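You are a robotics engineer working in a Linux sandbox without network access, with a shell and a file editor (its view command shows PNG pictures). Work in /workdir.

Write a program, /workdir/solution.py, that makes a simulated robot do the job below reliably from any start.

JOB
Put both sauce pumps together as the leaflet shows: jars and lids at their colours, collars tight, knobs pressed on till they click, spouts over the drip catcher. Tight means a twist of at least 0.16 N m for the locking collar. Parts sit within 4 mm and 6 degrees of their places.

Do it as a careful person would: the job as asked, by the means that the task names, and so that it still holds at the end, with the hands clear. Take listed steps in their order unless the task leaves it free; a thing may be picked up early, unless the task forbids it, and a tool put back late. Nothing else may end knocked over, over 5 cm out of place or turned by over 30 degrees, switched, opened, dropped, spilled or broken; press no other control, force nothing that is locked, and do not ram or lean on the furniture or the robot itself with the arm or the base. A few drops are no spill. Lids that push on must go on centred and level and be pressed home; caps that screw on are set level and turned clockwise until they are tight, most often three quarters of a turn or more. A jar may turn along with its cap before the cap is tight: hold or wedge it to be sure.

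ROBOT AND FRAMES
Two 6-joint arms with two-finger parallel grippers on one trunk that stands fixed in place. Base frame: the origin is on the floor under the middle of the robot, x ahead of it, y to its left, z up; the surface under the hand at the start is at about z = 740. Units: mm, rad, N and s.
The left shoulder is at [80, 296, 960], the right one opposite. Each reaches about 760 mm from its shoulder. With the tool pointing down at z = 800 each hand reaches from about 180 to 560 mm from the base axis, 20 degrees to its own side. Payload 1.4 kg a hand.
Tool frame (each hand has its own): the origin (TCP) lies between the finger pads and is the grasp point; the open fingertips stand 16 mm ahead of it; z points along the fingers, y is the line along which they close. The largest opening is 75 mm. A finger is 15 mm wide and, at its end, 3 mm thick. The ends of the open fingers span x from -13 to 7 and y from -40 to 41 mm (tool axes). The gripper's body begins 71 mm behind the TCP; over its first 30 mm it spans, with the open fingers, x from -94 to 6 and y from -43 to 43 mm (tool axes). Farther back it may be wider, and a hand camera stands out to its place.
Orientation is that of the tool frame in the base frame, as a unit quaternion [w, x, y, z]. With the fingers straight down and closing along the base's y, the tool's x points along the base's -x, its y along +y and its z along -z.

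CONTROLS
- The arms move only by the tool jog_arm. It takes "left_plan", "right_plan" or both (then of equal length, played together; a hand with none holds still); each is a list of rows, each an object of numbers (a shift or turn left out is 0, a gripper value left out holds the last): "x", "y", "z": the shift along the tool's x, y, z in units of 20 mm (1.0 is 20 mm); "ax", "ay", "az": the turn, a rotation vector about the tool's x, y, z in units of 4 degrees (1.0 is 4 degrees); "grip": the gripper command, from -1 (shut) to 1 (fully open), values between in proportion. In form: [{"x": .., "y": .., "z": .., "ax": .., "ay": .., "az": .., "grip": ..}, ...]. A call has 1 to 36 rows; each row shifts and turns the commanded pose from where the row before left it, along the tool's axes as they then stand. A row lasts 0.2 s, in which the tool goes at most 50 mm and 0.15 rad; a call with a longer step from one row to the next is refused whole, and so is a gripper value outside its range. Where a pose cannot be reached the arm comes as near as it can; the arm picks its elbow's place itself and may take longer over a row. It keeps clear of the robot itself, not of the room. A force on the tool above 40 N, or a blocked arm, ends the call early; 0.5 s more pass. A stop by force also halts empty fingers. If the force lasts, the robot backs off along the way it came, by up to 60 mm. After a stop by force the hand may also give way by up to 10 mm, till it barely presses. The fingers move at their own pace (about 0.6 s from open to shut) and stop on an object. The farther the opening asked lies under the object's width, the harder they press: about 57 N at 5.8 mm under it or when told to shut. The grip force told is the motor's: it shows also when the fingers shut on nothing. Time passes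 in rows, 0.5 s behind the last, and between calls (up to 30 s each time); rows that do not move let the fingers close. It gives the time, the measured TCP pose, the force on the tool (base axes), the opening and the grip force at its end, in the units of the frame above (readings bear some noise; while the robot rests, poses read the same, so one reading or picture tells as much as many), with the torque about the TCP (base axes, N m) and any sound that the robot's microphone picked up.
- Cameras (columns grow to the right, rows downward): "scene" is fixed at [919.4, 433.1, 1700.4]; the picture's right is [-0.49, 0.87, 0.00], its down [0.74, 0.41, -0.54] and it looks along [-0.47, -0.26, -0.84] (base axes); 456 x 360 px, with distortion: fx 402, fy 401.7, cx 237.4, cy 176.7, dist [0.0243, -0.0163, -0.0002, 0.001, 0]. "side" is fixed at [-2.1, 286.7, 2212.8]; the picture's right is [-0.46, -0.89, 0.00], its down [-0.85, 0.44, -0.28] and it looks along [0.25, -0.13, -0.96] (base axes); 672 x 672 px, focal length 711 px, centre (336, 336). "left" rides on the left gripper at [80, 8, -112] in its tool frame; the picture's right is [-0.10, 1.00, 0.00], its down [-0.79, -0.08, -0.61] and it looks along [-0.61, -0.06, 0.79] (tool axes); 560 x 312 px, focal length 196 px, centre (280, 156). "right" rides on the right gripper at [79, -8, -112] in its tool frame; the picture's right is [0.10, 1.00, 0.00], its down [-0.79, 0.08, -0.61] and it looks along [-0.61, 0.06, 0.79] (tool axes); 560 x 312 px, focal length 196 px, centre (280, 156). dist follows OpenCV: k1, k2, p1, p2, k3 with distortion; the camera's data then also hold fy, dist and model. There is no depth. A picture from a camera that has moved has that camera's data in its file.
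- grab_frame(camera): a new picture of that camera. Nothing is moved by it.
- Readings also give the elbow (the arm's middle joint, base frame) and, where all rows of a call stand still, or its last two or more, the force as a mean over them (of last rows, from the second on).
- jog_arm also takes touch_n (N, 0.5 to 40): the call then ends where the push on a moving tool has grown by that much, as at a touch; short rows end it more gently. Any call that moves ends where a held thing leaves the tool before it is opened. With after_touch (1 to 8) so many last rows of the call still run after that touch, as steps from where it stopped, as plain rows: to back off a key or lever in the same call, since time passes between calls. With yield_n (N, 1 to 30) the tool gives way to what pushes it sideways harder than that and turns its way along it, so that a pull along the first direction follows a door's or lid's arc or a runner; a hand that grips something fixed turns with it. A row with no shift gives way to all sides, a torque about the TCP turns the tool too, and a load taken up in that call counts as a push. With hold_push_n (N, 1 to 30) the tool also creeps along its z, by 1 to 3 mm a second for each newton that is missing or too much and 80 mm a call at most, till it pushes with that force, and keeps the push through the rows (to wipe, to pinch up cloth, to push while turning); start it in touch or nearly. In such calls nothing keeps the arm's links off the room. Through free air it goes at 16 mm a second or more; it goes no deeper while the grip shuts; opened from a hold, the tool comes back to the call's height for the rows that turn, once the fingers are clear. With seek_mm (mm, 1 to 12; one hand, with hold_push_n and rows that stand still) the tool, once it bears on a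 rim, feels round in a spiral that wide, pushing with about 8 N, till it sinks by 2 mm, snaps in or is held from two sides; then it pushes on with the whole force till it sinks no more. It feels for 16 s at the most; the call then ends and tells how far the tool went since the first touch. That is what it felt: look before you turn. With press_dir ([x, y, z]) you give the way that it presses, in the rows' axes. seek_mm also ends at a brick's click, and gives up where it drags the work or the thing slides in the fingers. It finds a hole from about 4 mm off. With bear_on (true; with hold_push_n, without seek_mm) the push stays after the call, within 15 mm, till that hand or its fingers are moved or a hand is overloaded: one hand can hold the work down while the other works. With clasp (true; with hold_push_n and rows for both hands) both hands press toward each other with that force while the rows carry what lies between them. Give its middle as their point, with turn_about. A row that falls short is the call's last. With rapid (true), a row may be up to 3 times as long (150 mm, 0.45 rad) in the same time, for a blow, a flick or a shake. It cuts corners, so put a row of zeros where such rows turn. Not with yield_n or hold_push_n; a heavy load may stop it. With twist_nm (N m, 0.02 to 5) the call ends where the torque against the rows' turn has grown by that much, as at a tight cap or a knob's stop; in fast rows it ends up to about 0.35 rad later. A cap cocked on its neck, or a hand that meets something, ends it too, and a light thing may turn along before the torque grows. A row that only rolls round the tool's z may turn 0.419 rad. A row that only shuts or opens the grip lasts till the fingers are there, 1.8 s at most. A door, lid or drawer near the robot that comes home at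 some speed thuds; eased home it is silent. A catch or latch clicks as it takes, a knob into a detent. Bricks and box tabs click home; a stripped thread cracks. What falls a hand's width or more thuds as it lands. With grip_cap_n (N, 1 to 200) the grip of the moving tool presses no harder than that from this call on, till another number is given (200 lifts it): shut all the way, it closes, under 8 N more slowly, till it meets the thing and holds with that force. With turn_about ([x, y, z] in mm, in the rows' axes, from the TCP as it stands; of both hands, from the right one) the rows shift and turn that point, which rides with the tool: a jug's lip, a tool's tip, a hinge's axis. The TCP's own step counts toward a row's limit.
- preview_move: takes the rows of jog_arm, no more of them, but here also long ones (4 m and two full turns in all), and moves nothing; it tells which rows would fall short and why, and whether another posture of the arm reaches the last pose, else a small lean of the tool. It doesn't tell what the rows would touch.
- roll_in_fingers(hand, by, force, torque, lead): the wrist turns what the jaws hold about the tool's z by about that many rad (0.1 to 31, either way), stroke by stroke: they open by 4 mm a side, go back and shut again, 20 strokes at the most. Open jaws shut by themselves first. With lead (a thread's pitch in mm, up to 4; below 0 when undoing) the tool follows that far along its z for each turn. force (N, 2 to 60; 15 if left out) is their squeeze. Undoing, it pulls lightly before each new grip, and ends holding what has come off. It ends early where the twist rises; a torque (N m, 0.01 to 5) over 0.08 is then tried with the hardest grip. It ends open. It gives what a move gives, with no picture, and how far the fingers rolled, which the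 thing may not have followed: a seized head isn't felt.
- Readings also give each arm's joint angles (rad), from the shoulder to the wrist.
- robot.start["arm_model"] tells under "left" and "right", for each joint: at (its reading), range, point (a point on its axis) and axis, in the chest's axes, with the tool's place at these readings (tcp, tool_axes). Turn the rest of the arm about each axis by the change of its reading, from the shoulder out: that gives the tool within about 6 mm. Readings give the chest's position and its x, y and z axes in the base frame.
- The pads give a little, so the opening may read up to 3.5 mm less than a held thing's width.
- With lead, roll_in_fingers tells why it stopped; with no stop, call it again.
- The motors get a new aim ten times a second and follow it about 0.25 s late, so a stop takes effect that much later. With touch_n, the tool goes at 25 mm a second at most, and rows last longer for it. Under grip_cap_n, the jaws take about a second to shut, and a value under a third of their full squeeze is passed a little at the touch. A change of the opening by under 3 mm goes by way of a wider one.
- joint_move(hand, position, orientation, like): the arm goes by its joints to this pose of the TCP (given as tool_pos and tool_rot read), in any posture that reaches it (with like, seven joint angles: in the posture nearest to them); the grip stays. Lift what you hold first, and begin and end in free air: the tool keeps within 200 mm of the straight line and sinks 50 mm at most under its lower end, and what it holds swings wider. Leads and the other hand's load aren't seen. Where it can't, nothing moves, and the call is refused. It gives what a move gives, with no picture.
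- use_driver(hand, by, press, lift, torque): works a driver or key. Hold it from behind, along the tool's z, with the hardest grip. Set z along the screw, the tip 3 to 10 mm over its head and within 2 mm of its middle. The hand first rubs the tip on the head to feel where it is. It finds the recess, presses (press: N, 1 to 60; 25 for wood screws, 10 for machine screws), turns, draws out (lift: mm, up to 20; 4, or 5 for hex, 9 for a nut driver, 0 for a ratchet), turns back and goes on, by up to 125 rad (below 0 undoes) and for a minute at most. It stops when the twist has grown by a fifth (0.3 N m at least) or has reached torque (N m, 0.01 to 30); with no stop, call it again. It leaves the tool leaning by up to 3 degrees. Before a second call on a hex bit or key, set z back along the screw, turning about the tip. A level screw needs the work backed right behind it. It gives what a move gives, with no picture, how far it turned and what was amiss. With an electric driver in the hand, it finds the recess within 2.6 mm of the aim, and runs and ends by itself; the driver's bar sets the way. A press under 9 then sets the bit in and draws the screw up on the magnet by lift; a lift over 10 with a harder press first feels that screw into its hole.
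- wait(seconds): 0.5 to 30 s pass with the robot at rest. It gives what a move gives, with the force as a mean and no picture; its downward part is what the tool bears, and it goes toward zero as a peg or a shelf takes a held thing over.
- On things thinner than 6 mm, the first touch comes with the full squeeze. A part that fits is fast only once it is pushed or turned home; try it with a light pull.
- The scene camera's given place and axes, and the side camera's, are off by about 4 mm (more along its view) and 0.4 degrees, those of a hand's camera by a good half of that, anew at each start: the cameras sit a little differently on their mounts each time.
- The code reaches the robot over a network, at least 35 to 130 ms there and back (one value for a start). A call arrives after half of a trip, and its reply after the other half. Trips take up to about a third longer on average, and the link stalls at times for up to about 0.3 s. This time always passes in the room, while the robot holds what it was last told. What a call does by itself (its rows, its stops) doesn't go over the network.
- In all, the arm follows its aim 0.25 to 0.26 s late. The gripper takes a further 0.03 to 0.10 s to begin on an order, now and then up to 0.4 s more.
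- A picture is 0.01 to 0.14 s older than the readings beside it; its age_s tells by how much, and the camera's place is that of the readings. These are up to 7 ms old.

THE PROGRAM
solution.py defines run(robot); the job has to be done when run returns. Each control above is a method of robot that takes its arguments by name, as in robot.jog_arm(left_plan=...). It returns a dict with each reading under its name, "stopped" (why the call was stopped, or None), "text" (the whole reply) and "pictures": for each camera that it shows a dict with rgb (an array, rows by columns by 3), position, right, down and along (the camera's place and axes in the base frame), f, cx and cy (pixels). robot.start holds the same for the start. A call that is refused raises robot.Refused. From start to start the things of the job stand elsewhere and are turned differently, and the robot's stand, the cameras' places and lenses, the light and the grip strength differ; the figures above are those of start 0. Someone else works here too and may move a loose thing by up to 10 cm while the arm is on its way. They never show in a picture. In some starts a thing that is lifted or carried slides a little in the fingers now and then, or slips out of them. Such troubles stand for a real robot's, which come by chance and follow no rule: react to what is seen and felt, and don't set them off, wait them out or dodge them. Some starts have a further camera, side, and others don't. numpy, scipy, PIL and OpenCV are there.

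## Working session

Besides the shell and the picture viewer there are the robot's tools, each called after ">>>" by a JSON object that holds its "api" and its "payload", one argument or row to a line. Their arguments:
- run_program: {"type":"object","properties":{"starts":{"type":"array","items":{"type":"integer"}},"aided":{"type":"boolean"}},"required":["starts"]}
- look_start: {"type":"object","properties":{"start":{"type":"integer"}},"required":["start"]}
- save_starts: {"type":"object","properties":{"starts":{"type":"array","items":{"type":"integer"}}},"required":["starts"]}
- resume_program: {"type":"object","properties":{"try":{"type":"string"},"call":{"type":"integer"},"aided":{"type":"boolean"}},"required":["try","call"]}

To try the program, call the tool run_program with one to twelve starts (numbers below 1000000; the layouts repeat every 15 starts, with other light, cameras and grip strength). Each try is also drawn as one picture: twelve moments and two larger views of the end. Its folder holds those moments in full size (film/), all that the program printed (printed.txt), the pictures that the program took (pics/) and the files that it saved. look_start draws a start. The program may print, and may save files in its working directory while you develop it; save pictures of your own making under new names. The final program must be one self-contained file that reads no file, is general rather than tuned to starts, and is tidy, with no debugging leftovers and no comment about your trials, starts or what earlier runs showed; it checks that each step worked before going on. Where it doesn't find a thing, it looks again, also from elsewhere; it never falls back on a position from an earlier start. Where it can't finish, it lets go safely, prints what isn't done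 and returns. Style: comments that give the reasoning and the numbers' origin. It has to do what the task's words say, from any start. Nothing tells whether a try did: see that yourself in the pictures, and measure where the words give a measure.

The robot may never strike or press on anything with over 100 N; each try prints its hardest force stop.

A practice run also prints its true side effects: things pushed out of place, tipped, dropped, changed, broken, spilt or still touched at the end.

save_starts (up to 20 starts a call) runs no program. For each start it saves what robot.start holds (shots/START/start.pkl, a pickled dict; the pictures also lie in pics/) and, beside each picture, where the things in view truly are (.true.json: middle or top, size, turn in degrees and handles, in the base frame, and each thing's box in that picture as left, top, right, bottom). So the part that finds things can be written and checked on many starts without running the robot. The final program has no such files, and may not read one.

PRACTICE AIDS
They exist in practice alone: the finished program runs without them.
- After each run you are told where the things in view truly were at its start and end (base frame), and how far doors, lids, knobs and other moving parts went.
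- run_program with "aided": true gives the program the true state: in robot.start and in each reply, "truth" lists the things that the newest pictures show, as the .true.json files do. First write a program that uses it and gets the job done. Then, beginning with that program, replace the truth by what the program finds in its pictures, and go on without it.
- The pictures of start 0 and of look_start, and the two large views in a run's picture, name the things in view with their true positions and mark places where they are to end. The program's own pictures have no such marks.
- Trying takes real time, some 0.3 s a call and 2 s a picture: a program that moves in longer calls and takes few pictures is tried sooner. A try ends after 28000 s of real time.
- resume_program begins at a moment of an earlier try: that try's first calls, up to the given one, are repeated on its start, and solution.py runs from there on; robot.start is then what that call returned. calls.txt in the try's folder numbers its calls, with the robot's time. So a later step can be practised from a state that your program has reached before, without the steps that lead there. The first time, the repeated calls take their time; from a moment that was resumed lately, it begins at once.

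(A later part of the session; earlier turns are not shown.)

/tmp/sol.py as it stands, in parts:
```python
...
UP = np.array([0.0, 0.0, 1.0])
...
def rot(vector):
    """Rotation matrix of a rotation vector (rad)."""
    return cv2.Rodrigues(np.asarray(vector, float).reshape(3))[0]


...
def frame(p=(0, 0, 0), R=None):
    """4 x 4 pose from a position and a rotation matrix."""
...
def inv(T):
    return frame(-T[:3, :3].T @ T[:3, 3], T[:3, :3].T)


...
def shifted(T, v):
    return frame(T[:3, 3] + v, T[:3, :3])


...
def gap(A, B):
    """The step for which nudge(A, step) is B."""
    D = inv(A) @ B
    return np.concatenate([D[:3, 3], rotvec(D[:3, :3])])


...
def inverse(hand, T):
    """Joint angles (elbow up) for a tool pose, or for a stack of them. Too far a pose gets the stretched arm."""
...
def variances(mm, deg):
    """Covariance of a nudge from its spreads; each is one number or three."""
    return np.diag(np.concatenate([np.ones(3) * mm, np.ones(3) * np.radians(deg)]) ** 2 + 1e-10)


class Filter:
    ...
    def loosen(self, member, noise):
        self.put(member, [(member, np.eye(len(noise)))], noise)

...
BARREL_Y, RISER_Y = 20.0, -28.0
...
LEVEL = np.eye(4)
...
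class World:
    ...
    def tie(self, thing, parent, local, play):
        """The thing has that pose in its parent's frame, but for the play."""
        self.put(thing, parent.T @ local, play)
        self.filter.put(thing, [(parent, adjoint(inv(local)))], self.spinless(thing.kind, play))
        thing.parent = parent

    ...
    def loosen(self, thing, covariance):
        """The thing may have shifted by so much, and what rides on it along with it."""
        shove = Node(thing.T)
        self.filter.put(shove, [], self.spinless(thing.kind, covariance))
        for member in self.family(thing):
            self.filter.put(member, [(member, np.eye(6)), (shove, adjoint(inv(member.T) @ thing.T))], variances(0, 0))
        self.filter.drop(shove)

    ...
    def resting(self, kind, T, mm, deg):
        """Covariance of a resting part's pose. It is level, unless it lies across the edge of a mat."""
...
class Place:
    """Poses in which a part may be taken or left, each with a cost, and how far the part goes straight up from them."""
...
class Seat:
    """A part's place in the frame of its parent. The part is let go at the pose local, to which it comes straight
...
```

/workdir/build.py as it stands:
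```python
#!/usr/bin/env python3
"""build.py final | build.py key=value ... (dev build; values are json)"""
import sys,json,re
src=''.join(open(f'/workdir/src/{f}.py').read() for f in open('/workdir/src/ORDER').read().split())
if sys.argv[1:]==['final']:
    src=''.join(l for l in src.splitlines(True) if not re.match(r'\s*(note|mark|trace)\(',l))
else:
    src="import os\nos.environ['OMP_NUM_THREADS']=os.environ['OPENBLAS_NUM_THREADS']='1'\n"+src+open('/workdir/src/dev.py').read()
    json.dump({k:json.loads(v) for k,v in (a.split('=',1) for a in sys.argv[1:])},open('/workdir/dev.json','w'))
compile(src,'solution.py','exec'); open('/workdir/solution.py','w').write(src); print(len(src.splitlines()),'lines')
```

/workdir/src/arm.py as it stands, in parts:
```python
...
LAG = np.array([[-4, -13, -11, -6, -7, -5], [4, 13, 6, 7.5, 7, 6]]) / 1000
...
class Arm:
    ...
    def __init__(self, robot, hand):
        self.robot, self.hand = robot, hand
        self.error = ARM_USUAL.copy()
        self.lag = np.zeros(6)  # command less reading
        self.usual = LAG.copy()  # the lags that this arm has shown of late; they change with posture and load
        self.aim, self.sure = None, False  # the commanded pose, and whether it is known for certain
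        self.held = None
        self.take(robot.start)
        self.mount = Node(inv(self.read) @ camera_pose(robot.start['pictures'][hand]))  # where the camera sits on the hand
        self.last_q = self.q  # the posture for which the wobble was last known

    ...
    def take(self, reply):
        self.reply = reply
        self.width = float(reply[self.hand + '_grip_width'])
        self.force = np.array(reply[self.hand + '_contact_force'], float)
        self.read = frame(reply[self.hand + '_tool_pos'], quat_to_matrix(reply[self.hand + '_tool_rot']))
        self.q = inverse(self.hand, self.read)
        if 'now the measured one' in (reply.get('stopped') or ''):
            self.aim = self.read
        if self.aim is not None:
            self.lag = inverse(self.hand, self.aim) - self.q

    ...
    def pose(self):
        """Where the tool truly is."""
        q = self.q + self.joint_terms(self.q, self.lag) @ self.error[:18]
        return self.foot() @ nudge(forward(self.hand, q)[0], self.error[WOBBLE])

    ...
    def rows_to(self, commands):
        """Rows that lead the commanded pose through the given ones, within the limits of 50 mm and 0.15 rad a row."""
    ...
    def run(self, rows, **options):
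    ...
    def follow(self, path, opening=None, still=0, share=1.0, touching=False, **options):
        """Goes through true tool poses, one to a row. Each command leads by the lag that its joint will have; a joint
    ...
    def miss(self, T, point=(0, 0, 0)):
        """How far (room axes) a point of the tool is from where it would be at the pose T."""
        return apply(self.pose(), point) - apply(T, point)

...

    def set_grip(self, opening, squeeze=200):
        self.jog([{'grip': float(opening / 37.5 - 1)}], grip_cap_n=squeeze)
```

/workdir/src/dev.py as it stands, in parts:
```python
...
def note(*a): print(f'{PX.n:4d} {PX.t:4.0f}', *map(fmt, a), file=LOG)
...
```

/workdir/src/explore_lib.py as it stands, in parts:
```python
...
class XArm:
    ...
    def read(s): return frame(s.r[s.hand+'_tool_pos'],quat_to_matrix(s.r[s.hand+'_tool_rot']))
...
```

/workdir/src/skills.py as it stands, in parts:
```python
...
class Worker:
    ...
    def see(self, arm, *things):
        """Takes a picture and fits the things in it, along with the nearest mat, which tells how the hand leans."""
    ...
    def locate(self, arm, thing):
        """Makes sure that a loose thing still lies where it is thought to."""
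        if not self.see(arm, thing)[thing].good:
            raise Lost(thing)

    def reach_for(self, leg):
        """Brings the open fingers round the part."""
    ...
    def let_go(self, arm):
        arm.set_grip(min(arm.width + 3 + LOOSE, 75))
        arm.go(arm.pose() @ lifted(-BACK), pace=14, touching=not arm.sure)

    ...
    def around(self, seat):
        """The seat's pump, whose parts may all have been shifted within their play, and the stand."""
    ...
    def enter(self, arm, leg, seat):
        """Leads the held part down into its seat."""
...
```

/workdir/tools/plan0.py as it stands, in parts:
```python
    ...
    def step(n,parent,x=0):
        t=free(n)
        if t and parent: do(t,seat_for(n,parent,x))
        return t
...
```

```bash
cd /workdir; cat src/skills.py src/job.py src/dev.py
```

```text
# ---------------------------------------------------------------- what a hand does

def tool_at(hand, bearing, radius, height, tilt, roll=0):
    """A tool pose by its bearing (outward) and distance from the arm's axis, its tilt away from it, and its roll."""
    R = rot_z(bearing * SIDE[hand])
    return frame(arm_base(hand) * [1, 1, 0] + R @ [radius, 0, height], R @ rot_y(-tilt) @ rot_z(roll * SIDE[hand]) @ DOWN)


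PARKED = (20, 270, 980, 0)
# Views that between them show all of the table that the arms reach, from above anything that stands on it.
SURVEY = {'left': [(-30, 300, 960, -10, 0), (-25, 400, 960, 10, 10), (10, 430, 960, 15, -10), (35, 420, 960, 10, 10),
                   (45, 300, 960, -12, -15), (5, 290, 960, -12, 0), (-45, 380, 950, 0, -50), PARKED],
          'right': [(-35, 300, 950, -12, 0), (-45, 400, 950, 0, 20), (-25, 420, 950, 10, 0), (0, 420, 950, 10, -10),
                    (10, 290, 950, -12, 0), (-10, 360, 930, 0, 60), (-55, 400, 950, 8, -30), PARKED]}


class Worker:
    """Picks parts up, carries them and puts them in place, looking before each step and checking after it."""

    def __init__(self, robot):
        self.world = World(robot)
        self.planner = Planner(self.world)
        self.out = None  # the arm that is not parked

    def travel(self, arm, T, opening=None):
        if self.out not in (None, arm):
            self.park()
        self.out = arm
        if not arm.sure:
            arm.resync()
        path = self.planner.route(arm, T, opening or 0)
        if path:
            arm.follow(path, opening, still=1)

    def park(self):
        if self.out:
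            self.travel(self.out, tool_at(self.out.hand, *PARKED))
            self.out = None

    def survey(self):
        world = self.world
        world.forget_pictures()
        for arm in world.arms.values():
            arm.resync()
            arm.follow(swing(arm.hand, arm.pose(), tool_at(arm.hand, *PARKED)))
        for hand, arm in world.arms.items():
            for view in SURVEY[hand]:
                arm.follow(swing(hand, arm.pose(), tool_at(hand, *view)), opening=0, still=1)
                world.look(arm)
        finder = Finder(world)
        finder.find_mats()
        finder.find_all()
        world.forget_pictures()

    def see(self, arm, *things):
        """Takes a picture and fits the things in it, along with the nearest mat, which tells how the hand leans."""
        world = self.world
        picture = world.look(arm)
        mat = min(world.mats(), key=lambda m: np.linalg.norm(m.T[:3, 3] - arm.pose()[:3, 3]))
        fits = world.study(picture, [mat, *things])
        world.forget_pictures()
        return fits

    def locate(self, arm, thing):
        """Makes sure that a loose thing still lies where it is thought to."""
        if not self.see(arm, thing)[thing].good:
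            raise Lost(thing)

    def reach_for(self, leg):
        """Brings the open fingers round the part."""
        world, thing = self.world, leg.thing
        arm, planned, hold_ = world.arms[leg.hand], thing.T, leg.first_turn @ leg.grip
        self.travel(arm, thing.T @ hold_ @ lifted(-BACK), leg.opening)
        world.loosen(thing, world.resting(thing.kind, thing.T, 2.5, 2.5))
        self.locate(arm, thing)
        change = gap(planned @ hold_, thing.T @ hold_)
        if np.linalg.norm(change[:3]) > 7 or np.linalg.norm(change[3:]) > 0.12:
            raise Trouble(f'the {thing.name} lies otherwise than planned for')
        arm.go(thing.T @ hold_ @ lifted(-35), thing.T @ hold_, pace=12)
        note('at', arm.miss(thing.T @ hold_))
        self.see(arm, thing)
        note('seen', arm.miss(thing.T @ hold_))
        arm.settle(thing.T @ hold_, np.array([1.5, 1.5, 1.2]))
        note('settled', arm.miss(thing.T @ hold_))
        return arm

    def pick(self, leg):
        world, thing = self.world, leg.thing
        arm = self.reach_for(leg)
        arm.set_grip(0)
        note('width', arm.width, leg.width, arm.reply[arm.hand + '_grip_force'])
        if not leg.width - 5 < arm.width < leg.width + 3:
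            arm.set_grip(leg.opening)
            arm.go(arm.pose() @ lifted(-BACK))
            raise Trouble(f'the fingers missed the {thing.name}')
        # The pads have drawn the part to their middle.
        held = inv(arm.pose()) @ thing.T @ leg.first_turn
        held = shifted(held, -Y_AXIS * (held @ leg.grip)[1, 3])
        world.put(thing, held, variances(0, 0), arm)
        self.allow_slide(thing, 1.2, 2.0)
        arm.go(shifted(arm.pose(), UP * leg.rise), pace=10)
        self.check_held(arm)
        note('in hand', gap(leg.grip, inv(thing.T)))
        return arm

    def allow_slide(self, thing, mm, deg):
        """A held part may have slid along the pads and turned between them."""
        A = adjoint(inv(thing.T))
        self.world.loosen(thing, A @ variances([mm, 0.3 * mm, mm], [0.5 * deg, deg, 0.5 * deg]) @ A.T)

    def check_held(self, arm, *things):
        thing = arm.held
        fits = self.see(arm, thing, *things)
        if not fits[thing].good and fits[thing].count > 25:
            self.allow_slide(thing, 5, 12)
            fits = self.see(arm, thing, *things)
            if not fits[thing].good:
                raise Lost(thing)
        return fits

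    def let_go(self, arm):
        arm.set_grip(min(arm.width + 3 + LOOSE, 75))
        arm.go(arm.pose() @ lifted(-BACK), pace=14, touching=not arm.sure)

    def set_down(self, arm, leg):
        world, thing, goal = self.world, leg.thing, leg.goal @ leg.last_turn
        self.travel(arm, shifted(goal, UP * 20) @ inv(thing.T))
        self.allow_slide(thing, 0.5, 1.0)
        self.check_held(arm)
        tool = goal @ inv(thing.T)
        arm.go(shifted(tool, UP * 6), pace=8)
        arm.go(shifted(tool, -UP * 1.5), pace=3, still=2, touching=True)
        note('down', arm.miss(tool))
        rest = shifted(leg.goal, (arm.pose() @ thing.T - goal)[:3, 3] * [1, 1, 0])
        world.put(thing, rest, world.resting(thing.kind, rest, 2, 2))
        self.let_go(arm)
        self.locate(arm, thing)

    def around(self, seat):
        """The seat's pump, whose parts may all have been shifted within their play, and the stand."""
        world, top = self.world, seat.parent
        while top.parent and top.parent.parent:
            top = top.parent
        stand = top.parent or top
        shown = [t for t in world.family(top) if t.name not in ('ball', 'spring')] if top.parent else []
        world.loosen(stand, variances([0.7, 0.7, 0.05], [0.02, 0.02, 0.3]))
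        for thing in shown:
            world.loosen(thing, variances([0.7, 0.7, 0.2], 0.3))
        return [stand] + shown

    def enter(self, arm, leg, seat):
        """Leads the held part down into its seat."""
        thing, local = leg.thing, seat.locals[leg.choice]

        def tool(height):
            return shifted(seat.parent.T @ local @ leg.last_turn, UP * height) @ inv(thing.T)

        def foot():
            return apply(thing.T @ inv(leg.last_turn), UP * thing.shape.low[2])

        def miss(height=0):
            return arm.miss(tool(height), foot())

        def look():
            self.allow_slide(thing, 0.4, 0.7)
            self.check_held(arm, *self.around(seat))

        def sink(height, pace):
            arm.go(tool(height), pace=pace, touching=True)
            note('sank', height, miss(height), arm.force)
            for wide in (4, 6, 9, 0):
                if miss(max(height, -1))[2] < 5:
                    return True
                if wide:
                    arm.circle(wide)
                    note('circled', miss(height), arm.force)
            return False

        self.travel(arm, tool(seat.entry + 15))
        look()
        for _ in range(6):
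            arm.go(tool(seat.entry + 5), pace=5)
            look()
            arm.settle(tool(seat.entry + 4), np.array([0.9, 0.9, 4]) * max(1, seat.play / 1.2), foot(), 3)
            note('over', miss(seat.entry))
            if sink(max(seat.entry - 9, -4), 3) and (seat.entry < 9 or sink(-4, 7)):
                return
            arm.go(tool(seat.entry + 15), pace=8, still=0)
        raise Trouble(f'the {thing.name} would not go in')

    def stroke(self, arm, body):
        """The tool poses of the longest clockwise stroke that the wrist and the other pump's rod allow."""
        own = self.world.family(body.parent)
        hub = apply(body.T, (0, BARREL_Y, 114))
        ahead = math.degrees(math.atan2(*(hub - arm_base(arm.hand))[1::-1]))
        runs = [[]]
        for yaw in np.arange(ahead + 120, ahead - 121, -6):
            T = frame(hub, rot_z(yaw) @ DOWN)
            if joint_room(inverse(arm.hand, T)) > 0.06 and self.planner.room(placed(shifted(T, -UP * 4), hand_points(54)), own)[0] > 3:
                runs[-1].append(T)
            else:
                runs.append([])
        return max(runs, key=len)

    def screw(self, arm, collar, body):
        turned = 0
        while turned < 1800:
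            stroke = self.stroke(arm, body)
            here = min(range(len(stroke)), key=lambda k: length(gap(stroke[k], arm.pose())))
            arm.set_grip(54)
            arm.follow(stroke[here::-1], still=1)
            self.see(arm, *self.around(Seat(body, LEVEL, 0, 0)))
            stroke = self.stroke(arm, body)
            note('regrip', arm.miss(stroke[0]), len(stroke), 'collar', (inv(body.T) @ collar.T)[:3, 3])
            arm.settle(stroke[0], np.array([2, 2, 2]))
            arm.set_grip(0, 35)
            start = arm.pose()
            stopped = arm.follow([shifted(T, (start - stroke[0])[:3, 3] * [0.5, 0.5, 1] - UP) for T in stroke[1:]], still=1, touching=True, twist_nm=0.2)
            angle = math.degrees(gap(start, arm.pose())[5]) % 360
            turned += angle
            note('turned', round(turned), arm.twist(), arm.width, arm.force)
            self.world.loosen(collar, variances([0, 0, 1.0], 0))
            for _ in range(12 if stopped else 0):
                arm.run(arm.rows_to([arm.aim @ frame(R=rot_z(1.4))] * 2))
                note('tighten', arm.twist(), arm.q[5], arm.reply[arm.hand + '_grip_force'])
                if arm.twist() > 0.4:
                    return

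    def insert(self, arm, leg, seat):
        world, thing, local = self.world, leg.thing, seat.locals[leg.choice]
        self.enter(arm, leg, seat)
        world.tie(thing, seat.parent, lifted(-seat.drop) @ local, variances([seat.play, seat.play, 3.0], 1.5))
        if thing.name == 'collar':
            self.screw(arm, thing, seat.parent)
        self.let_go(arm)
        fit = self.see(arm, *self.around(seat)).get(thing)
        note('sits', fit and fit.score, gap(seat.parent.T @ local, thing.T))

    def bring(self, thing, seat):
        """Puts the part in its seat, or with no seat out of the stand's way."""
        for _ in range(8):
            leg = self.planner.leg(thing, seat and seat.place())
            if leg is None:
                raise Trouble(f'no way was found to move the {thing.name}')
            note('LEG', thing.name, leg.hand, leg.final, round(leg.cost, 1), leg.width)
            try:
                arm = self.pick(leg)
                if leg.final:
                    return self.insert(arm, leg, seat)
                self.set_down(arm, leg)
                if not seat:
                    return
            except Lost:
                raise
            except Trouble as trouble:
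                note(trouble)

    def draw_stand(self, goal):
        world, stand = self.world, self.world.named('stand')[0]
        for _ in range(4):
            leg = self.planner.leg(stand, Place([goal], 0.0), Place([stand.T], 0.0))
            try:
                arm = self.reach_for(leg)
            except Trouble as trouble:
                note(trouble)
                continue
            arm.set_grip(0)
            held, way = inv(arm.pose()) @ stand.T, goal[:3, 3] - stand.T[:3, 3]
            tool = shifted(arm.pose(), way)
            arm.go(shifted(arm.pose(), UP * 8), shifted(tool, UP * 8 + 8 * unit(way)), pace=10)
            note('drawn', arm.miss(tool), arm.force)
            arm.go(shifted(arm.pose(), -UP * 1))
            T = arm.pose() @ held
            T = frame((*T[:2, 3], TABLE), rot_z(math.degrees(math.atan2(T[1, 0], T[0, 0]))))
            world.put(stand, T, world.resting(stand.kind, T, 3, 2))
            self.let_go(arm)
            self.locate(arm, stand)
            note('stand', gap(goal, stand.T))
            return


# ---------------------------------------------------------------- the job

class Job(Worker):
    def __init__(self, robot):
        super().__init__(robot)
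        self.surveyed = self.sited = False

    def loose(self, name):
        return min((t for t in self.world.named(name) if not t.parent), key=lambda t: t.T[0, 3])

    def site_stand(self):
        stand = self.world.named('stand')[0]
        goal, in_way = stand_site(self.world)
        self.planner.kept_free = [between(stand.T, goal, k / 3) for k in range(4)]
        for thing in in_way:
            self.bring(thing, None)
            mark(self)
        self.planner.kept_free = []
        if (goal != stand.T).any():
            self.draw_stand(goal)

    def steps(self):
        stand = self.world.named('stand')[0]

        def on(parent, name):
            return next((t for t in self.world.things if t.parent is parent and t.name == name), None)

        pumps = [('red', -POCKET_X), ('yellow', POCKET_X)]
        yield 'catcher', stand, 0
        for colour, x in pumps:
            yield colour + ' jar', stand, x
        for colour, _ in pumps:
            yield 'body', on(stand, colour + ' jar'), 0
        bodies = [on(on(stand, colour + ' jar'), 'body') for colour, _ in pumps]
        for (colour, _), body in zip(pumps, bodies):
            yield colour + ' lid', body, 0
        for name in ('ball', 'spring', 'plunger', 'collar', 'knob', 'spout'):
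            for body in bodies:
                yield name, on(body, 'plunger') if name == 'knob' else body, 0

    def do(self):
        if not self.surveyed:
            self.survey()
            self.surveyed = True
            mark(self)
        if not self.sited:
            self.site_stand()
            self.sited = True
            mark(self)
        for name, parent, x in self.steps():
            if not any(t.parent is parent for t in self.world.named(name)):
                self.bring(self.loose(name), seat_for(name, parent, x))
                mark(self)


def run(robot):
    Job(robot).do()


# ---------------------------------------------------------------- development only
import os, sys, pickle, time, glob, json, traceback, io
np.set_printoptions(precision=1, suppress=True, linewidth=200)
cv2.setNumThreads(1)
CONF = json.load(open('/workdir/dev.json'))
LOG = open('log.txt', 'w', buffering=1)
START = int(os.getcwd().split('start')[-1].split('_')[0]) if 'start' in os.getcwd() else -1
class Proxy:
    def __init__(s, robot, n=0): s.r, s.n, s.start, s.Refused, s.t, s.truth = robot, n, robot.start, robot.Refused, robot.start.get('time_s', 0), None
    def __getattr__(s, name):
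        f = getattr(s.r, name)
        def call(**k):
            r = f(**k); s.n += 1; s.t = r.get('time_s', s.t)
            if r.get('truth'): s.truth = r['truth']
            extra = {a: b for a, b in r.items() if not a.startswith(('left_', 'right_', 'chest')) and a not in ('text', 'pictures', 'truth', 'time_s') and b and name != 'grab_frame' and 'allow a turn' not in a}
            if extra: note('   <<', name, extra)
            return r
        return call
def fmt(v):
    if isinstance(v, np.floating): v = float(v)
    if isinstance(v, np.ndarray) and v.shape == (6,): return f'{v[:3]}{np.degrees(v[3:])}'
    return f'{v:.2f}' if isinstance(v, float) else str(v)
def note(*a): print(f'{PX.n:4d} {PX.t:4.0f}', *map(fmt, a), file=LOG)
def trace(*a): pass
class Save(pickle.Pickler):
    def persistent_id(s, o):
        if isinstance(o, type) and globals().get(o.__name__) is o: return ('class', o.__name__)
        if isinstance(o, Kind): return ('kind', o.name)
        if isinstance(o, Shape): return ('shape', next(k.name for k in KINDS.values() if k.shape is o))
        if isinstance(o, Proxy): return ('robot', 0)
        if isinstance(o, dict) and 'red jar' in o and isinstance(o['red jar'], Grips): return ('grips', 0)
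        if isinstance(o, dict) and 'text' in o: return ('reply', 0)
class Load(pickle.Unpickler):
    def persistent_load(s, p):
        k, n = p
        return globals()[n] if k == 'class' else KINDS[n] if k == 'kind' else KINDS[n].shape if k == 'shape' else PX if k == 'robot' else all_grips() if k == 'grips' else {}
class Stop(Exception): pass
def mark(job):
    Save(open(f'state_{PX.n}.pkl', 'wb')).dump(job)
    placed_ = [t.name for t in job.world.things if t.parent]
    note('MARK', len(placed_), 'cpu', round(time.process_time()))
    if job.sited and len(placed_) >= CONF.get('stop', 99): raise Stop
SHOTS = []
_study = World.study
def study(self, picture, things=None):
    fits = _study(self, picture, things)
    if len(self.pictures) == 1:
        note('   fit', ' '.join(f"{t.name}:{f.score:.2f}/{f.count:.0f}" + (f"/s{f.surprise:.1f}" if f.count else '') + ('' if f.good else '!') for t, f in fits.items()))
        os.makedirs('looks', exist_ok=True)
        uv = [(np.vstack([e.uv for e, _ in f.seen]).astype(np.float16), f.found.astype(np.float16)) for f in fits.values() if f.count]
        pickle.dump(dict(rgb=picture.rgb, uv=uv, T=picture.T, hand=picture.arm.hand, width=picture.arm.width, mount=picture.arm.mount.T, truth=PX.truth,
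                         things=[(t.name, self.in_camera(picture, t), bool(t.holder), t in fits) for t in self.things]), open(f'looks/{PX.n}.pkl', 'wb'))
    return fits
World.study = study
_follow = Arm.follow
LAGS = open('lags.txt', 'w', buffering=1) if 'start' in os.getcwd() else None
def follow(self, path, *a, **k):
    q0, l0 = self.q.copy(), self.lag.copy()
    Q = [self.joints_for(T) for T in path[-3:]]
    _follow(self, path, *a, **k)
    print(json.dumps(dict(n=PX.n, hand=self.hand, held=bool(self.held), rows=len(path), q0=q0.tolist(), l0=l0.tolist(), goal=[q.tolist() for q in Q], q=self.q.tolist(), lag=self.lag.tolist())), file=LAGS)
Arm.follow = follow
def run(robot):
    global PX
    resume = CONF.get('resume') if robot.start.get('time_s', 0) > 0 else None
    PX = Proxy(robot, resume[1] if resume else 0)
    try:
        if resume:
            job = Load(open(f'/workdir/runs/{resume[0]}/state_{resume[1]}.pkl', 'rb')).load()
            for arm in job.world.arms.values(): arm.__dict__.setdefault('usual', LAG.copy())
        else: job = Job(PX)
        if CONF.get('script'): exec(open(CONF['script']).read(), globals(), dict(job=job))
        else: job.do()
    except Stop: pass
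    except Exception as e:
        note(traceback.format_exc()[-1500:]); print(repr(e))
    import resource
    note('END cpu', round(time.process_time()), 'MB', resource.getrusage(resource.RUSAGE_SELF).ru_maxrss // 1024)
```

```bash
cd /workdir; ls view start0 start0/pics exp tools shots | head -150; ls runs
```

```text
exp:
capture.py
collar1.py
collar2.py
collar3.py
fix6.py
knob1.py
servo.py
servo2.py
servo3.py

shots:
0
1
10
11
12
13
14
2
3
4
5
6
7
8
9

start0:
pics

start0/pics:
000_left.json
000_left.png
000_right.json
000_right.png
000_scene.json
000_scene.png
000_side.json
000_side.png

tools:
b0.py
bun0.py
bun1.py
bun2.py
bun3.py
bun4.py
cand.py
det0.py
det1.py
detall.sh
dims.py
err.py
fing0.py
fing1.py
fing2.py
kin0.py
lag.py
lg.sh
lib.py
looks.py
ortho.py
plan0.py
refine.py
reg0.py
replay.py
sheet.py
showdet.py
state.py
stiff.py
t_fit.py
t_kin.py
zoom.py
zoomdet.py

view:
a.png
b.png
cams0.pkl
det_006_start0.pkl
det_007_start1.pkl
det_007_start11.pkl
det_007_start12.pkl
det_007_start13.pkl
det_007_start14.pkl
det_007_start2.pkl
det_007_start3.pkl
det_007_start4.pkl
det_007_start5.pkl
det_007_start7.pkl
det_007_start8.pkl
det_007_start9.pkl
errdata.pkl
reg.pkl
scenes.png
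sides.png
state.pkl
state_1.0.pkl
state_2.0.pkl
truth.txt
002_start0
003_start0
004_start10
004_start6
004_start7
005_start0
005_start13
006_start0
007_start1
007_start11
007_start12
007_start13
007_start14
007_start2
007_start3
007_start4
007_start5
007_start7
007_start8
007_start9
008_start6
009_start6
010_start6
011_start6
012_start6
013_start6
014_start6
015_start6
016_start6
017_start6
018_start6
019_start6
020_start6
```

View /workdir/start0/pics/000_side.png

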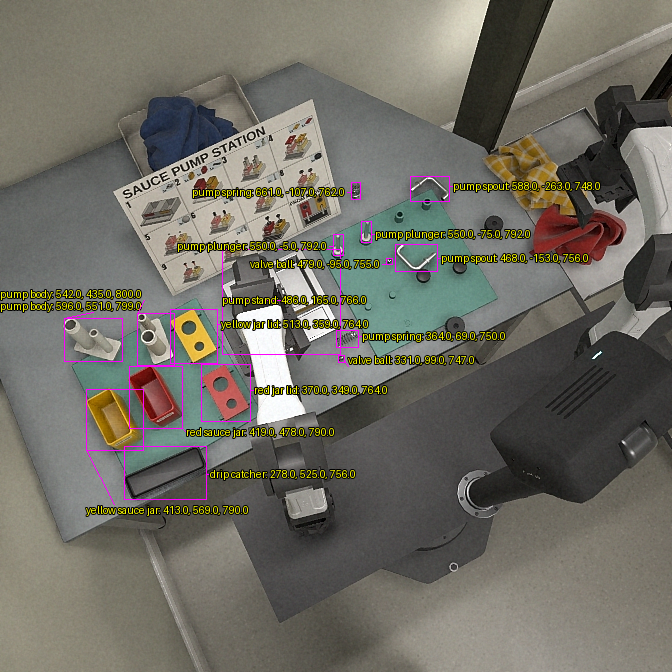

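```bash
cd /workdir; cat view/truth.txt | grep -i -E "start|spout|stand" | cut -c1-200; cat tools/plan0.py tools/state.py tools/det1.py tools/detall.sh tools/lg.sh; cat exp/knob1.py
```

```text
== start 0
   pump spout [468, -153, 756] [18.0, 80.0, 68.0] -76 95 [744, 769] 
   pump spout [588, -263, 748] [18.0, 80.0, 68.0] 105 95 [736, 761] 
   pump stand [486, 165, 766] [190.0, 187.0, 52.0] -90 0 [740, 792] 
== start 1
   pump spout [566, -183, 756]  14 95 [744, 769] 
   pump spout [616, -327, 748]  175 95 [736, 761] 
   pump stand [558, 174, 766]  -89 0 [740, 792] 
== start 2
   pump spout [580, -342, 748]  50 95 [736, 761] 
   pump spout [661, -211, 748]  -14 95 [736, 761] 
   pump stand [432, 181, 766]  -87 0 [740, 792] 
== start 3
   pump spout [498, -176, 756]  -173 95 [744, 769] 
   pump spout [583, -277, 752]  122 88 [735, 768] 
   pump stand [488, 107, 766]  -97 0 [740, 792] 
== start 4
   pump spout [577, -265, 782]  -90 4 [746, 819] 
   pump spout [643, -308, 752]  158 96 [734, 770] 
   pump stand [521, 51, 766]  -175 0 [740, 792] 
== start 5
   pump spout [537, -340, 756]  -65 95 [744, 769] 
   pump spout [605, -230, 756]  -125 95 [744, 769] 
   pump stand [501, 75, 766]  -94 0 [740, 792] 
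== start 6
   pump spout [406, -314, 748]  -55 95 [736, 761] 
   pump spout [561, -181, 752]  -167 84 [731, 772] 
   pump stand [402, 169, 766]  -90 0 [740, 792] 
== start 7
   pump spout [557, -296, 756]  -69 94 [744, 768] 
   pump spout [616, -403, 748]  -115 95 [736, 761] 
   pump stand [437, 67, 766]  -93 0 [740, 792] 
== start 8
   pump spout [510, -242, 756]  90 95 [744, 769] 
   pump spout [525, -334, 752]  97 87 [734, 769] 
   pump stand [387, 100, 766]  -89 0 [740, 792] 
== start 9
   pump spout [471, -360, 752]  170 84 [737, 766] 
   pump spout [519, -240, 756]  -116 95 [744, 769] 
   pump stand [383, 66, 766]  -87 0 [740, 792] 
== start 10
   pump spout [472, -463, 748]  -7 95 [736, 761] 
   pump spout [504, -276, 756]  -72 95 [744, 769] 
   pump stand [497, 76, 766]  -90 0 [740, 792] 
== start 11
   pump spout [532, -217, 752]  70 92 [735, 768] 
   pump spout [580, -115, 756]  -54 95 [744, 769] 
   pump stand [505, 223, 766]  -93 0 [740, 792] 
== start 12
   pump spout [541, -281, 756]  -15 95 [744, 769] 
   pump spout [638, -410, 748]  -15 95 [736, 761] 
   pump stand [544, 114, 766]  -101 0 [740, 792] 
== start 13
   pump spout [483, -320, 750]  121 98 [736, 764] 
   pump spout [505, -190, 754]  164 97 [733, 774] 
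   pump stand [296, 118, 766]  -18 0 [740, 792] 
== start 14
   pump spout [438, -174, 756]  -116 95 [744, 769] 
   pump spout [609, -323, 748]  43 95 [736, 761] 
   pump stand [459, 123, 766]  -84 0 [740, 792] 
from replay import *
def tilt(T): return math.degrees(math.acos(-T[2,2]))
def load(run):
    R=Replay(run); W=World(R); d=pickle.load(open(f'/workdir/view/det_{run}.pkl','rb'))
    for n,T in d['things']: W.add(KINDS[n],T,variances(1,1))
    return W
G=all_grips(); import lib; lib.all_grips=lambda:G
for i in eval(sys.argv[1]):
    W=load(SURVEYS[i]); P=Planner(W); out=[]; t0=time.time()
    def do(t,seat,start=None):
        s=t.name.split()[-1]+':'
        for n in range(4):
            t1=time.time(); L=P.leg(t,seat and seat.place())
            if L is None: s+='NONE'; break
            A=t.T@L.first_turn@L.grip; B=L.goal@L.last_turn@L.grip
            s+=f"{L.hand[0].upper()}{tilt(A):.0f}/{tilt(B):.0f}"+(f"w{L.width:.0f}" if t.name.split()[-1] in('jar','catcher','body') and L.width not in(53.4,29.6) else '')+(f"c{L.cost:.1f}" if L.cost>2.5 else '')+(f"y{L.choice*15-105}" if t.name=='spout' and L.final else '')+(f"[{time.time()-t1:.0f}s]" if time.time()-t1>2.5 else '')+' '
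            t.T=L.goal
            if L.final or not seat: break
        if seat: W.tie(t,seat.parent,lifted(-seat.drop)@seat.locals[len(seat.locals)//2],variances(1,1))
        out.append(s)
    st=W.named('stand')[0]; T,way=stand_site(W); P.kept_free=[between(st.T,T,k/3) for k in range(4)]
    print(SURVEYS[i],'stand',st.T[:2,3].round(),'->',T[:2,3].round(),[t.name for t in way],round(time.time()-t0,1))
    for t in way: do(t,None)
    P.kept_free=[]; st.T=T
    def free(n): 
        c=[t for t in W.named(n) if not t.parent]; return min(c,key=lambda t:t.T[0,3]) if c else None
    def step(n,parent,x=0):
        t=free(n)
        if t and parent: do(t,seat_for(n,parent,x))
        return t
    step('catcher',st)
    J=[step(c+' jar',st,x) for c,x in(('red',-POCKET_X),('yellow',POCKET_X))]
    B=[step('body',j) for j in J]
    for c,b in zip(('red','yellow'),B): step(c+' lid',b)
    for n in('ball','spring'):
        for b in B: step(n,b)
    Pl=[step('plunger',b) for b in B]
    for b in B: step('collar',b)
    for p in Pl: step('knob',p)
    for b in B: step('spout',b)
    print('   ',' '.join(out),round(time.time()-t0),flush=True)
"""from state import *; job=load('011',294)  -- offline access to a checkpoint"""
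import os,sys,glob,subprocess
os.environ['OMP_NUM_THREADS']='1'
_src=''.join(open(f'/workdir/src/{f}.py').read() for f in open('/workdir/src/ORDER').read().split())+open('/workdir/src/dev.py').read().replace("open('log.txt', 'w', buffering=1)","sys.stdout")
exec(compile(_src,'sol','exec'),globals())
open('/tmp/sol.py','w').write(_src)
class _R: start={}; Refused=Exception
PX=Proxy(_R)
def load(run,n): return Load(open(glob.glob(f'/workdir/runs/{run}*/state_{n}.pkl')[0],'rb')).load()
from replay import *
import lib
REG=pickle.load(open('/workdir/view/reg.pkl','rb'))
idx=eval(sys.argv[1]); lib.DEBUG=len(sys.argv)>2
for run in [SURVEYS[i] for i in idx]:
    t0=time.time(); R=Replay(run); W=World(R)
    for k in range(2,18): R.look(W,k)
    F=Finder(W); F.find_mats(); F.find_all(); th=dict(REG[run]['things'])
    G=th['small mat']@inv(W.things[0].T)
    # align by the things that match
    A=[];B=[]
    for t in W.things:
        if t.name in('red lid','yellow lid','stand','small mat'): A.append(t.T[:2,3]);B.append(th[t.name][:2,3])
    M=cv2.estimateAffinePartial2D(np.array(A),np.array(B),method=cv2.LMEDS)[0]; a=math.degrees(math.atan2(M[1,0],M[0,0])); Rz=rot_z(a); G=frame([*(np.mean(B,0)-Rz[:2,:2]@np.mean(A,0)),0],Rz)
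    res=[]; used=set()
    for t in R.truth:
        k=kind_of(t)
        if not k: continue
        c=[(np.linalg.norm(apply(G@x.T,x.shape.middle)-t['centre']),x) for x in W.things if x.name==k]
        d,x=min(c,key=lambda c:c[0]) if c else (999,None)
        if d>4: res.append(f"{k}{t['centre']}t{t['tilt']}:{d:.0f}")
        elif not x.kind.round and k!='spout':
            Rm=(G@x.T)[:3,:3]; dy=wrap(math.degrees(math.atan2(Rm[1,0],Rm[0,0]))-t['yaw'])
            if x.kind.rests[0][1]==180: dy=wrap(2*dy)/2
            if abs(dy)>3: res.append(f"{k} yaw {dy:.0f}")
    print(run,round(time.time()-t0),'missing',[k.name for k in F.missing(KINDS)],res,flush=True)
    pickle.dump(dict(cams={p.k:p.T for p in W.pictures},things=[(t.name,t.T) for t in W.things]),open(f'/workdir/view/det_{run}.pkl','wb'))
cd /workdir; export OMP_NUM_THREADS=1
python tools/det1.py "range(0,13,2)" d > /tmp/d0.txt 2>&1 & python tools/det1.py "range(1,13,2)" d >/tmp/d1.txt 2>&1; wait; grep -hE "^00|Error" /tmp/d0.txt /tmp/d1.txt
#!/bin/bash
grep -v "^  [A-Za-z ^~]*[A-Za-z^~]\|Trace\|^$" /workdir/runs/$1*/log.txt | sed 's/small mat/smat/; s/lid mat/lmat/; s/  */ /g'
def main(job):
    w=job.world
    body=[b for b in w.named('body') if b.parent.name=='red jar'][0]
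    plunger=[t for t in w.named('plunger') if t.parent is body][0]
    seat=seat_for('knob',plunger); thing=job.loose('knob')
    while True:
        leg=job.planner.leg(thing,seat.place()); note('LEG',leg.hand,leg.final,leg.cost)
        arm=job.pick(leg)
        if leg.final: break
        job.set_down(arm,leg)
    job.leg,job.seat=leg,seat; mark(job)
    def tool(h): return shifted(plunger.T@seat.locals[0]@leg.last_turn,UP*h)@inv(thing.T)
    def tr(): 
        return [(t['name'][5:],t['centre']) for t in PX.truth if t['name'] in('pump knob','pump plunger') and t['centre'][1]>150]
    job.travel(arm,tool(26)); job.check_held(arm,*job.around(seat)); note(arm.pose()[:3,2].round(2).tolist())
    arm.go(tool(16),pace=5); job.check_held(arm,*job.around(seat)); arm.settle(tool(15),np.array([.8,.8,4]))
    T0=tool(0)
    for h in (10,5,0,-5,-10,-15,-20,-30,-40,-50,-60,-70,-80,-90):
        arm.follow([shifted(T0,UP*(h+3)),shifted(T0,UP*h)],still=2,touching=True)
        w.look(arm); w.forget_pictures()
        note(h,arm.miss(T0),arm.force,np.degrees(gap(T0,arm.pose())[3:]),tr())
        if 'click' in arm.reply['text']: break
    arm.go(shifted(T0,UP*0),pace=8,touching=True)
    w.look(arm); w.forget_pictures();note('back',arm.miss(T0),arm.force,tr())
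    w.tie(thing,plunger,seat.locals[0],variances([.4,.4,4],1)); job.let_go(arm)
    job.see(arm,*job.around(seat)); note((inv(plunger.T)@thing.T)[:3,3],(inv(body.T)@thing.T)[:3,3],tr())
main(job)
```

View /workdir/view/sides.png

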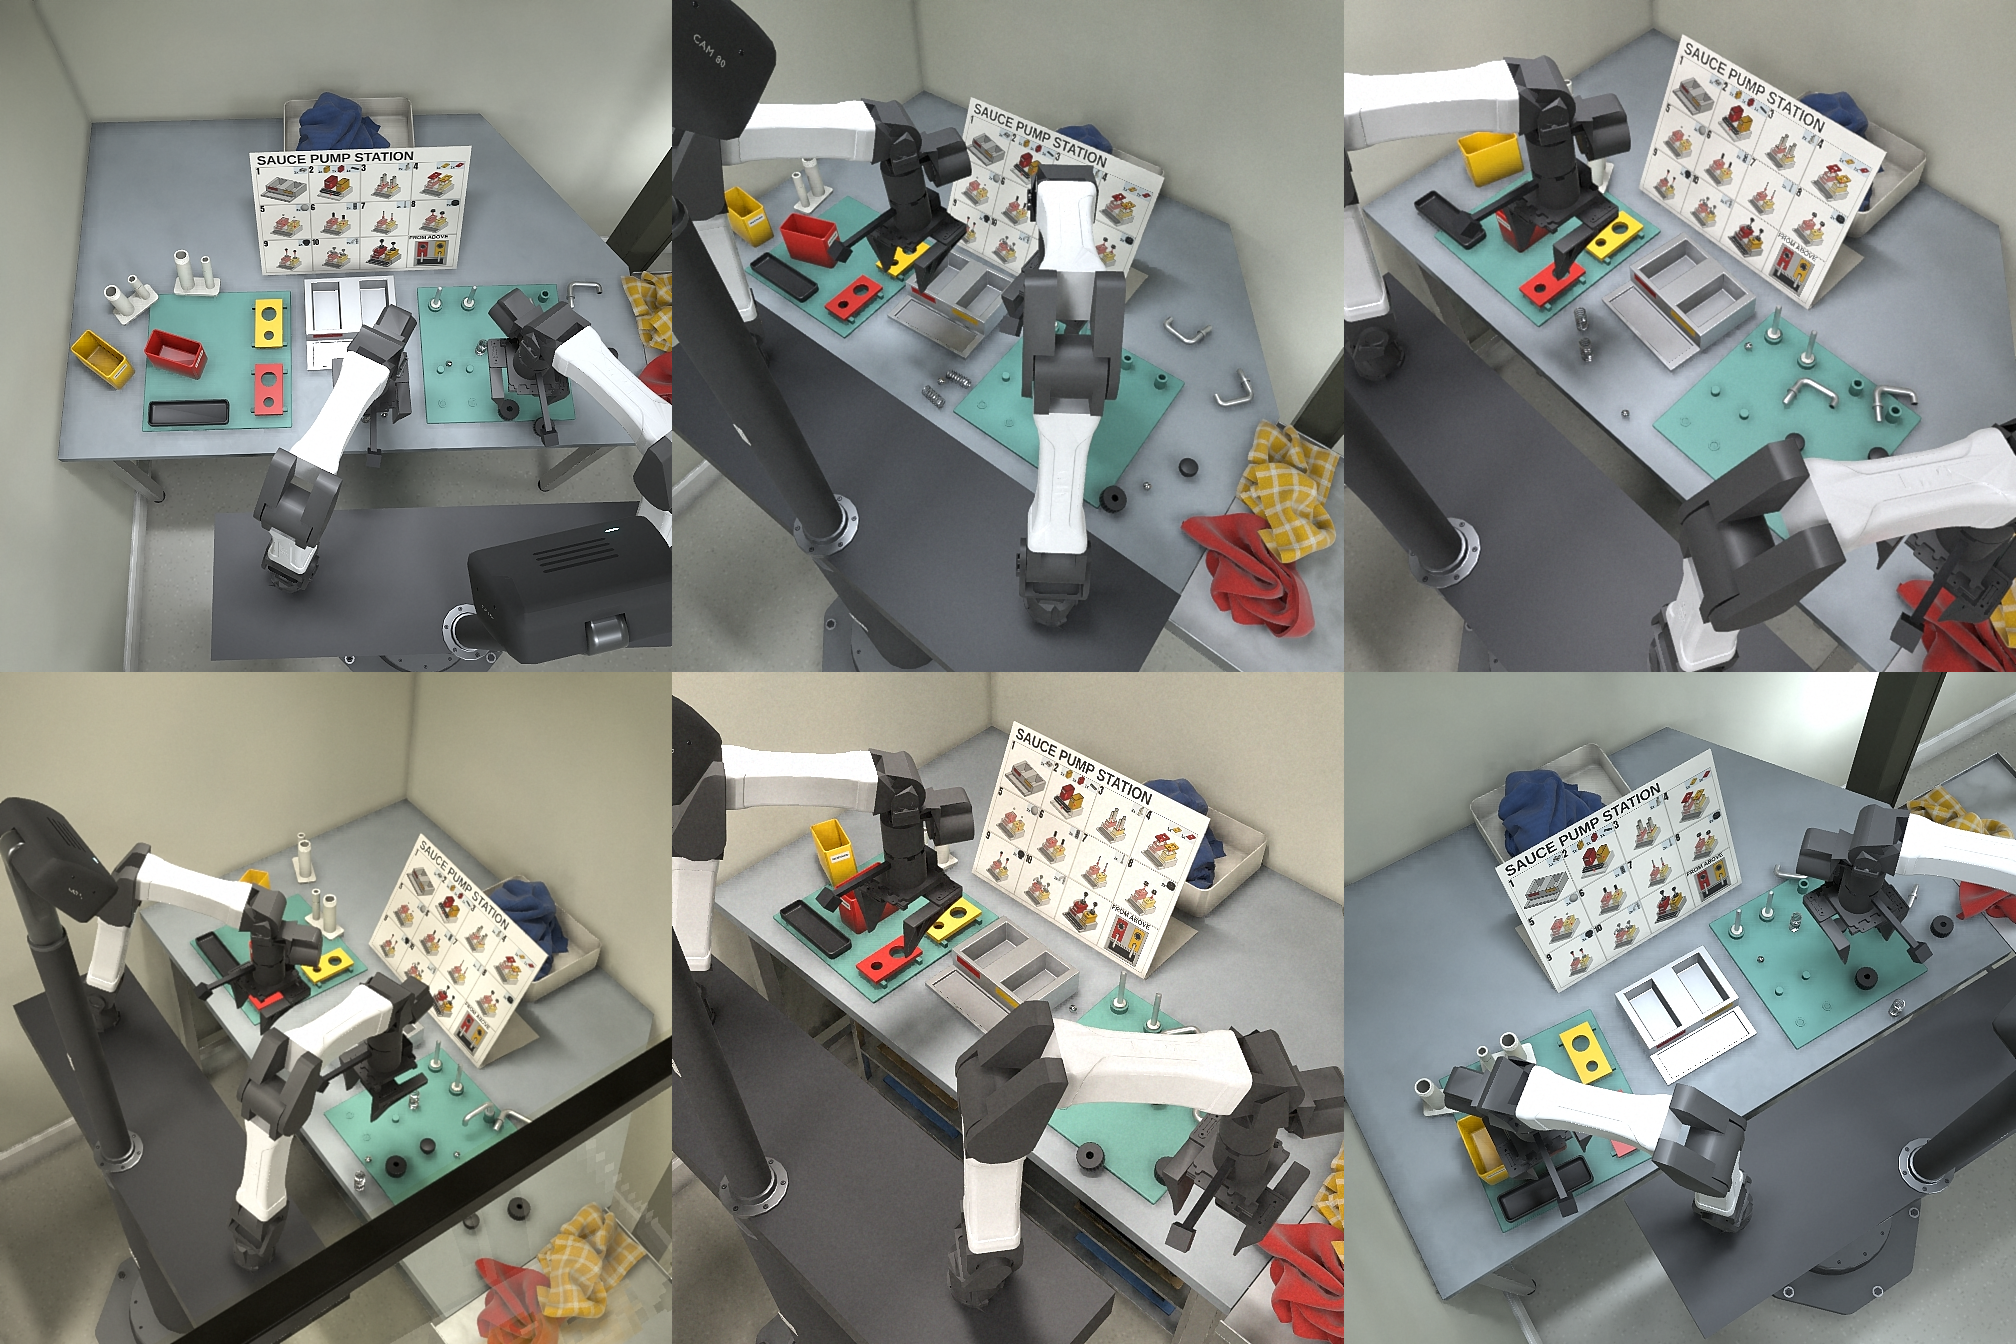

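```bash
cd /workdir; python3 - <<'E'
import re
p='src/arm.py'; s=open(p).read()
s=s.replace("""        self.held = None
        self.take(robot.start)""","""        self.held, self.heard = None, set()
        self.take(robot.start)""")
s=s.replace("""        self.q = inverse(self.hand, self.read)
        if 'now""","""        self.q = inverse(self.hand, self.read)
        self.heard.update(sound for sound in ('snap', 'click', 'thud') if sound in str(reply.get('heard')))
        if 'now""")
s=s.replace("""    def set_grip(""","""    def press(self, point, depth, done=lambda: False):
        \"\"\"Pushes straight down, by 3 mm of command (about 1.2 N) at a time. A leaning arm swerves under load, so the
        point of the tool is steered back after each step. Ends with the load taken off.\"\"\"
        start = self.pose()
        for _ in range(0, depth, 3):
            if done():
                break
            self.run(self.rows_to([shifted(self.aim, -3 * UP - 0.8 * self.miss(start, point) * [1, 1, 0])] * 2))
            note('press', self.miss(start, point), self.force, self.heard)
        self.follow([self.pose()], still=1, touching=True)

    def set_grip(""")
open(p,'w').write(s)
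p='src/skills.py'; s=open(p).read()
s=s.replace("""        self.enter(arm, leg, seat)
        world.tie(""","""        arm.heard.clear()
        self.enter(arm, leg, seat)
        if thing.name == 'knob':
            arm.press(thing.T[:3, 3], 45, lambda: arm.heard & {'snap', 'click'})
        if thing.name == 'spout':
            arm.press(thing.T[:3, 3], 9, lambda: arm.heard & {'snap', 'click'})
        world.tie(""")
s=s.replace("""    def bring(self""","""    def swivel(self, spout):
        \"\"\"Turns a spout in its riser till it points straight ahead, and pushes it home.\"\"\"
        world, body = self.world, spout.parent
        goal = frame(spout.T[:3, 3], body.T[:3, :3])
        leg = self.planner.leg(spout, Place([goal], 0.0), Place([spout.T], 0.0))
        note('SWIVEL', leg.hand, leg.cost, leg.grip[:3, 3], leg.grip[:3, 2])
        arm = self.reach_for(leg)
        arm.set_grip(0, 20)
        note('width', arm.width)
        held = inv(arm.pose()) @ spout.T
        turn = gap(spout.T, goal)[5]
        arm.follow([spout.T @ frame(R=rot([0, 0, a])) @ inv(held) for a in np.linspace(0, turn, 2 + int(abs(turn) / 0.1))[1:]], still=1, touching=True)
        arm.press(held[:3, 3], 9)
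        note('swivelled', gap(goal, arm.pose() @ held))
        world.tie(spout, body, frame((0, RISER_Y, 68.3)), variances([0.4, 0.4, 3], [1.5, 1.5, 5]))
        self.let_go(arm)
        fit = self.see(arm, *self.around(Seat(body, LEVEL, 0, 0))).get(spout)
        note('sits', fit and fit.score, gap(body.T, spout.T))

    def bring(self""")
s=s.replace("""        world.loosen(thing, world.resting(thing.kind, thing.T, 2.5, 2.5))
        self.locate(arm, thing)
        change""","""        world.loosen(thing, variances(1, 2) if thing.parent else world.resting(thing.kind, thing.T, 2.5, 2.5))
        self.locate(arm, thing)
        change""")
open(p,'w').write(s)
p='src/dev.py'; s=open(p).read()
s=s.replace("arm.__dict__.setdefault('usual', LAG.copy())","arm.__dict__.setdefault('heard', set())")
open(p,'w').write(s)
E
./build.py stop=19 resume='["019_start6",553]'; cd tools; timeout 500 python3 plan0.py "range(0,13,2)" > /tmp/p0.txt 2>&1 &
```

```text
2264 lines
```

>>> {"api": "resume_program", "payload": {
  "try": "019_start6",
  "call": 553,
  "aided": true
}}

```text
start 6: the program ran to its end; ended at 1209 s after 200 calls; force stops 1, the hardest at 40 N; side effects: none; picture: runs/021_start6/film.png
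truly, at the start (base frame, mm): pump stand middle [402.0, 169.0, 766.0], turned -90.0 degrees; drip catcher middle [261.0, 534.0, 757.0], turned -95.0 degrees; red sauce jar middle [358.0, 491.0, 790.0], turned -95.0 degrees; pump body middle [486.0, 604.0, 800.0], turned -23.0 degrees; red jar lid middle [291.0, 371.0, 764.0], turned -95.0 degrees; valve ball middle [491.0, -247.0, 755.0], turned -66.0 degrees; pump spring middle [451.0, -105.0, 770.0], turned 59.0 degrees; pump plunger middle [500.0, -5.0, 792.0], turned -90.0 degrees; pump spout middle [561.0, -181.0, 752.0], turned -167.0 degrees; yellow sauce jar middle [365.0, 583.0, 790.0], turned -95.0 degrees; pump body middle [497.0, 485.0, 800.0], turned 167.0 degrees; yellow jar lid middle [434.0, 360.0, 764.0], turned -95.0 degrees; valve ball middle [426.0, -11.0, 755.0], turned -84.0 degrees; pump spring middle [212.0, -165.0, 762.0], turned -80.0 degrees; pump plunger middle [500.0, -75.0, 792.0], turned -90.0 degrees; pump spout middle [406.0, -314.0, 748.0], turned -55.0 degrees
truly, at the end (base frame, mm): pump stand middle [327.0, 135.0, 766.0], turned -89.0 degrees; drip catcher middle [267.0, 133.0, 756.0], turned -89.0 degrees; red sauce jar middle [357.0, 186.0, 790.0], turned 90.0 degrees; pump body middle [358.0, 185.0, 804.0], turned -90.0 degrees; red jar lid middle [357.0, 184.0, 837.0], turned -90.0 degrees; pump plunger middle [379.0, 86.0, 867.0], turned 129.0 degrees; pump spout middle [562.0, -183.0, 752.0], turned -164.0 degrees; yellow sauce jar middle [359.0, 86.0, 790.0], turned 90.0 degrees; pump body middle [359.0, 86.0, 804.0], turned -91.0 degrees; yellow jar lid middle [360.0, 86.0, 837.0], turned -91.0 degrees; pump plunger middle [378.0, 184.0, 867.0], turned -72.0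 degrees; pump spout middle [302.0, -212.0, 756.0], turned -100.0 degrees; locking collar middle [378.0, 185.0, 852.0], turned 139.0 degrees; pump knob middle [379.0, 86.0, 913.0], turned 29.0 degrees; locking collar middle [379.0, 86.0, 852.0], turned -175.0 degrees; pump knob middle [378.0, 184.0, 913.0], turned 135.0 degrees
```

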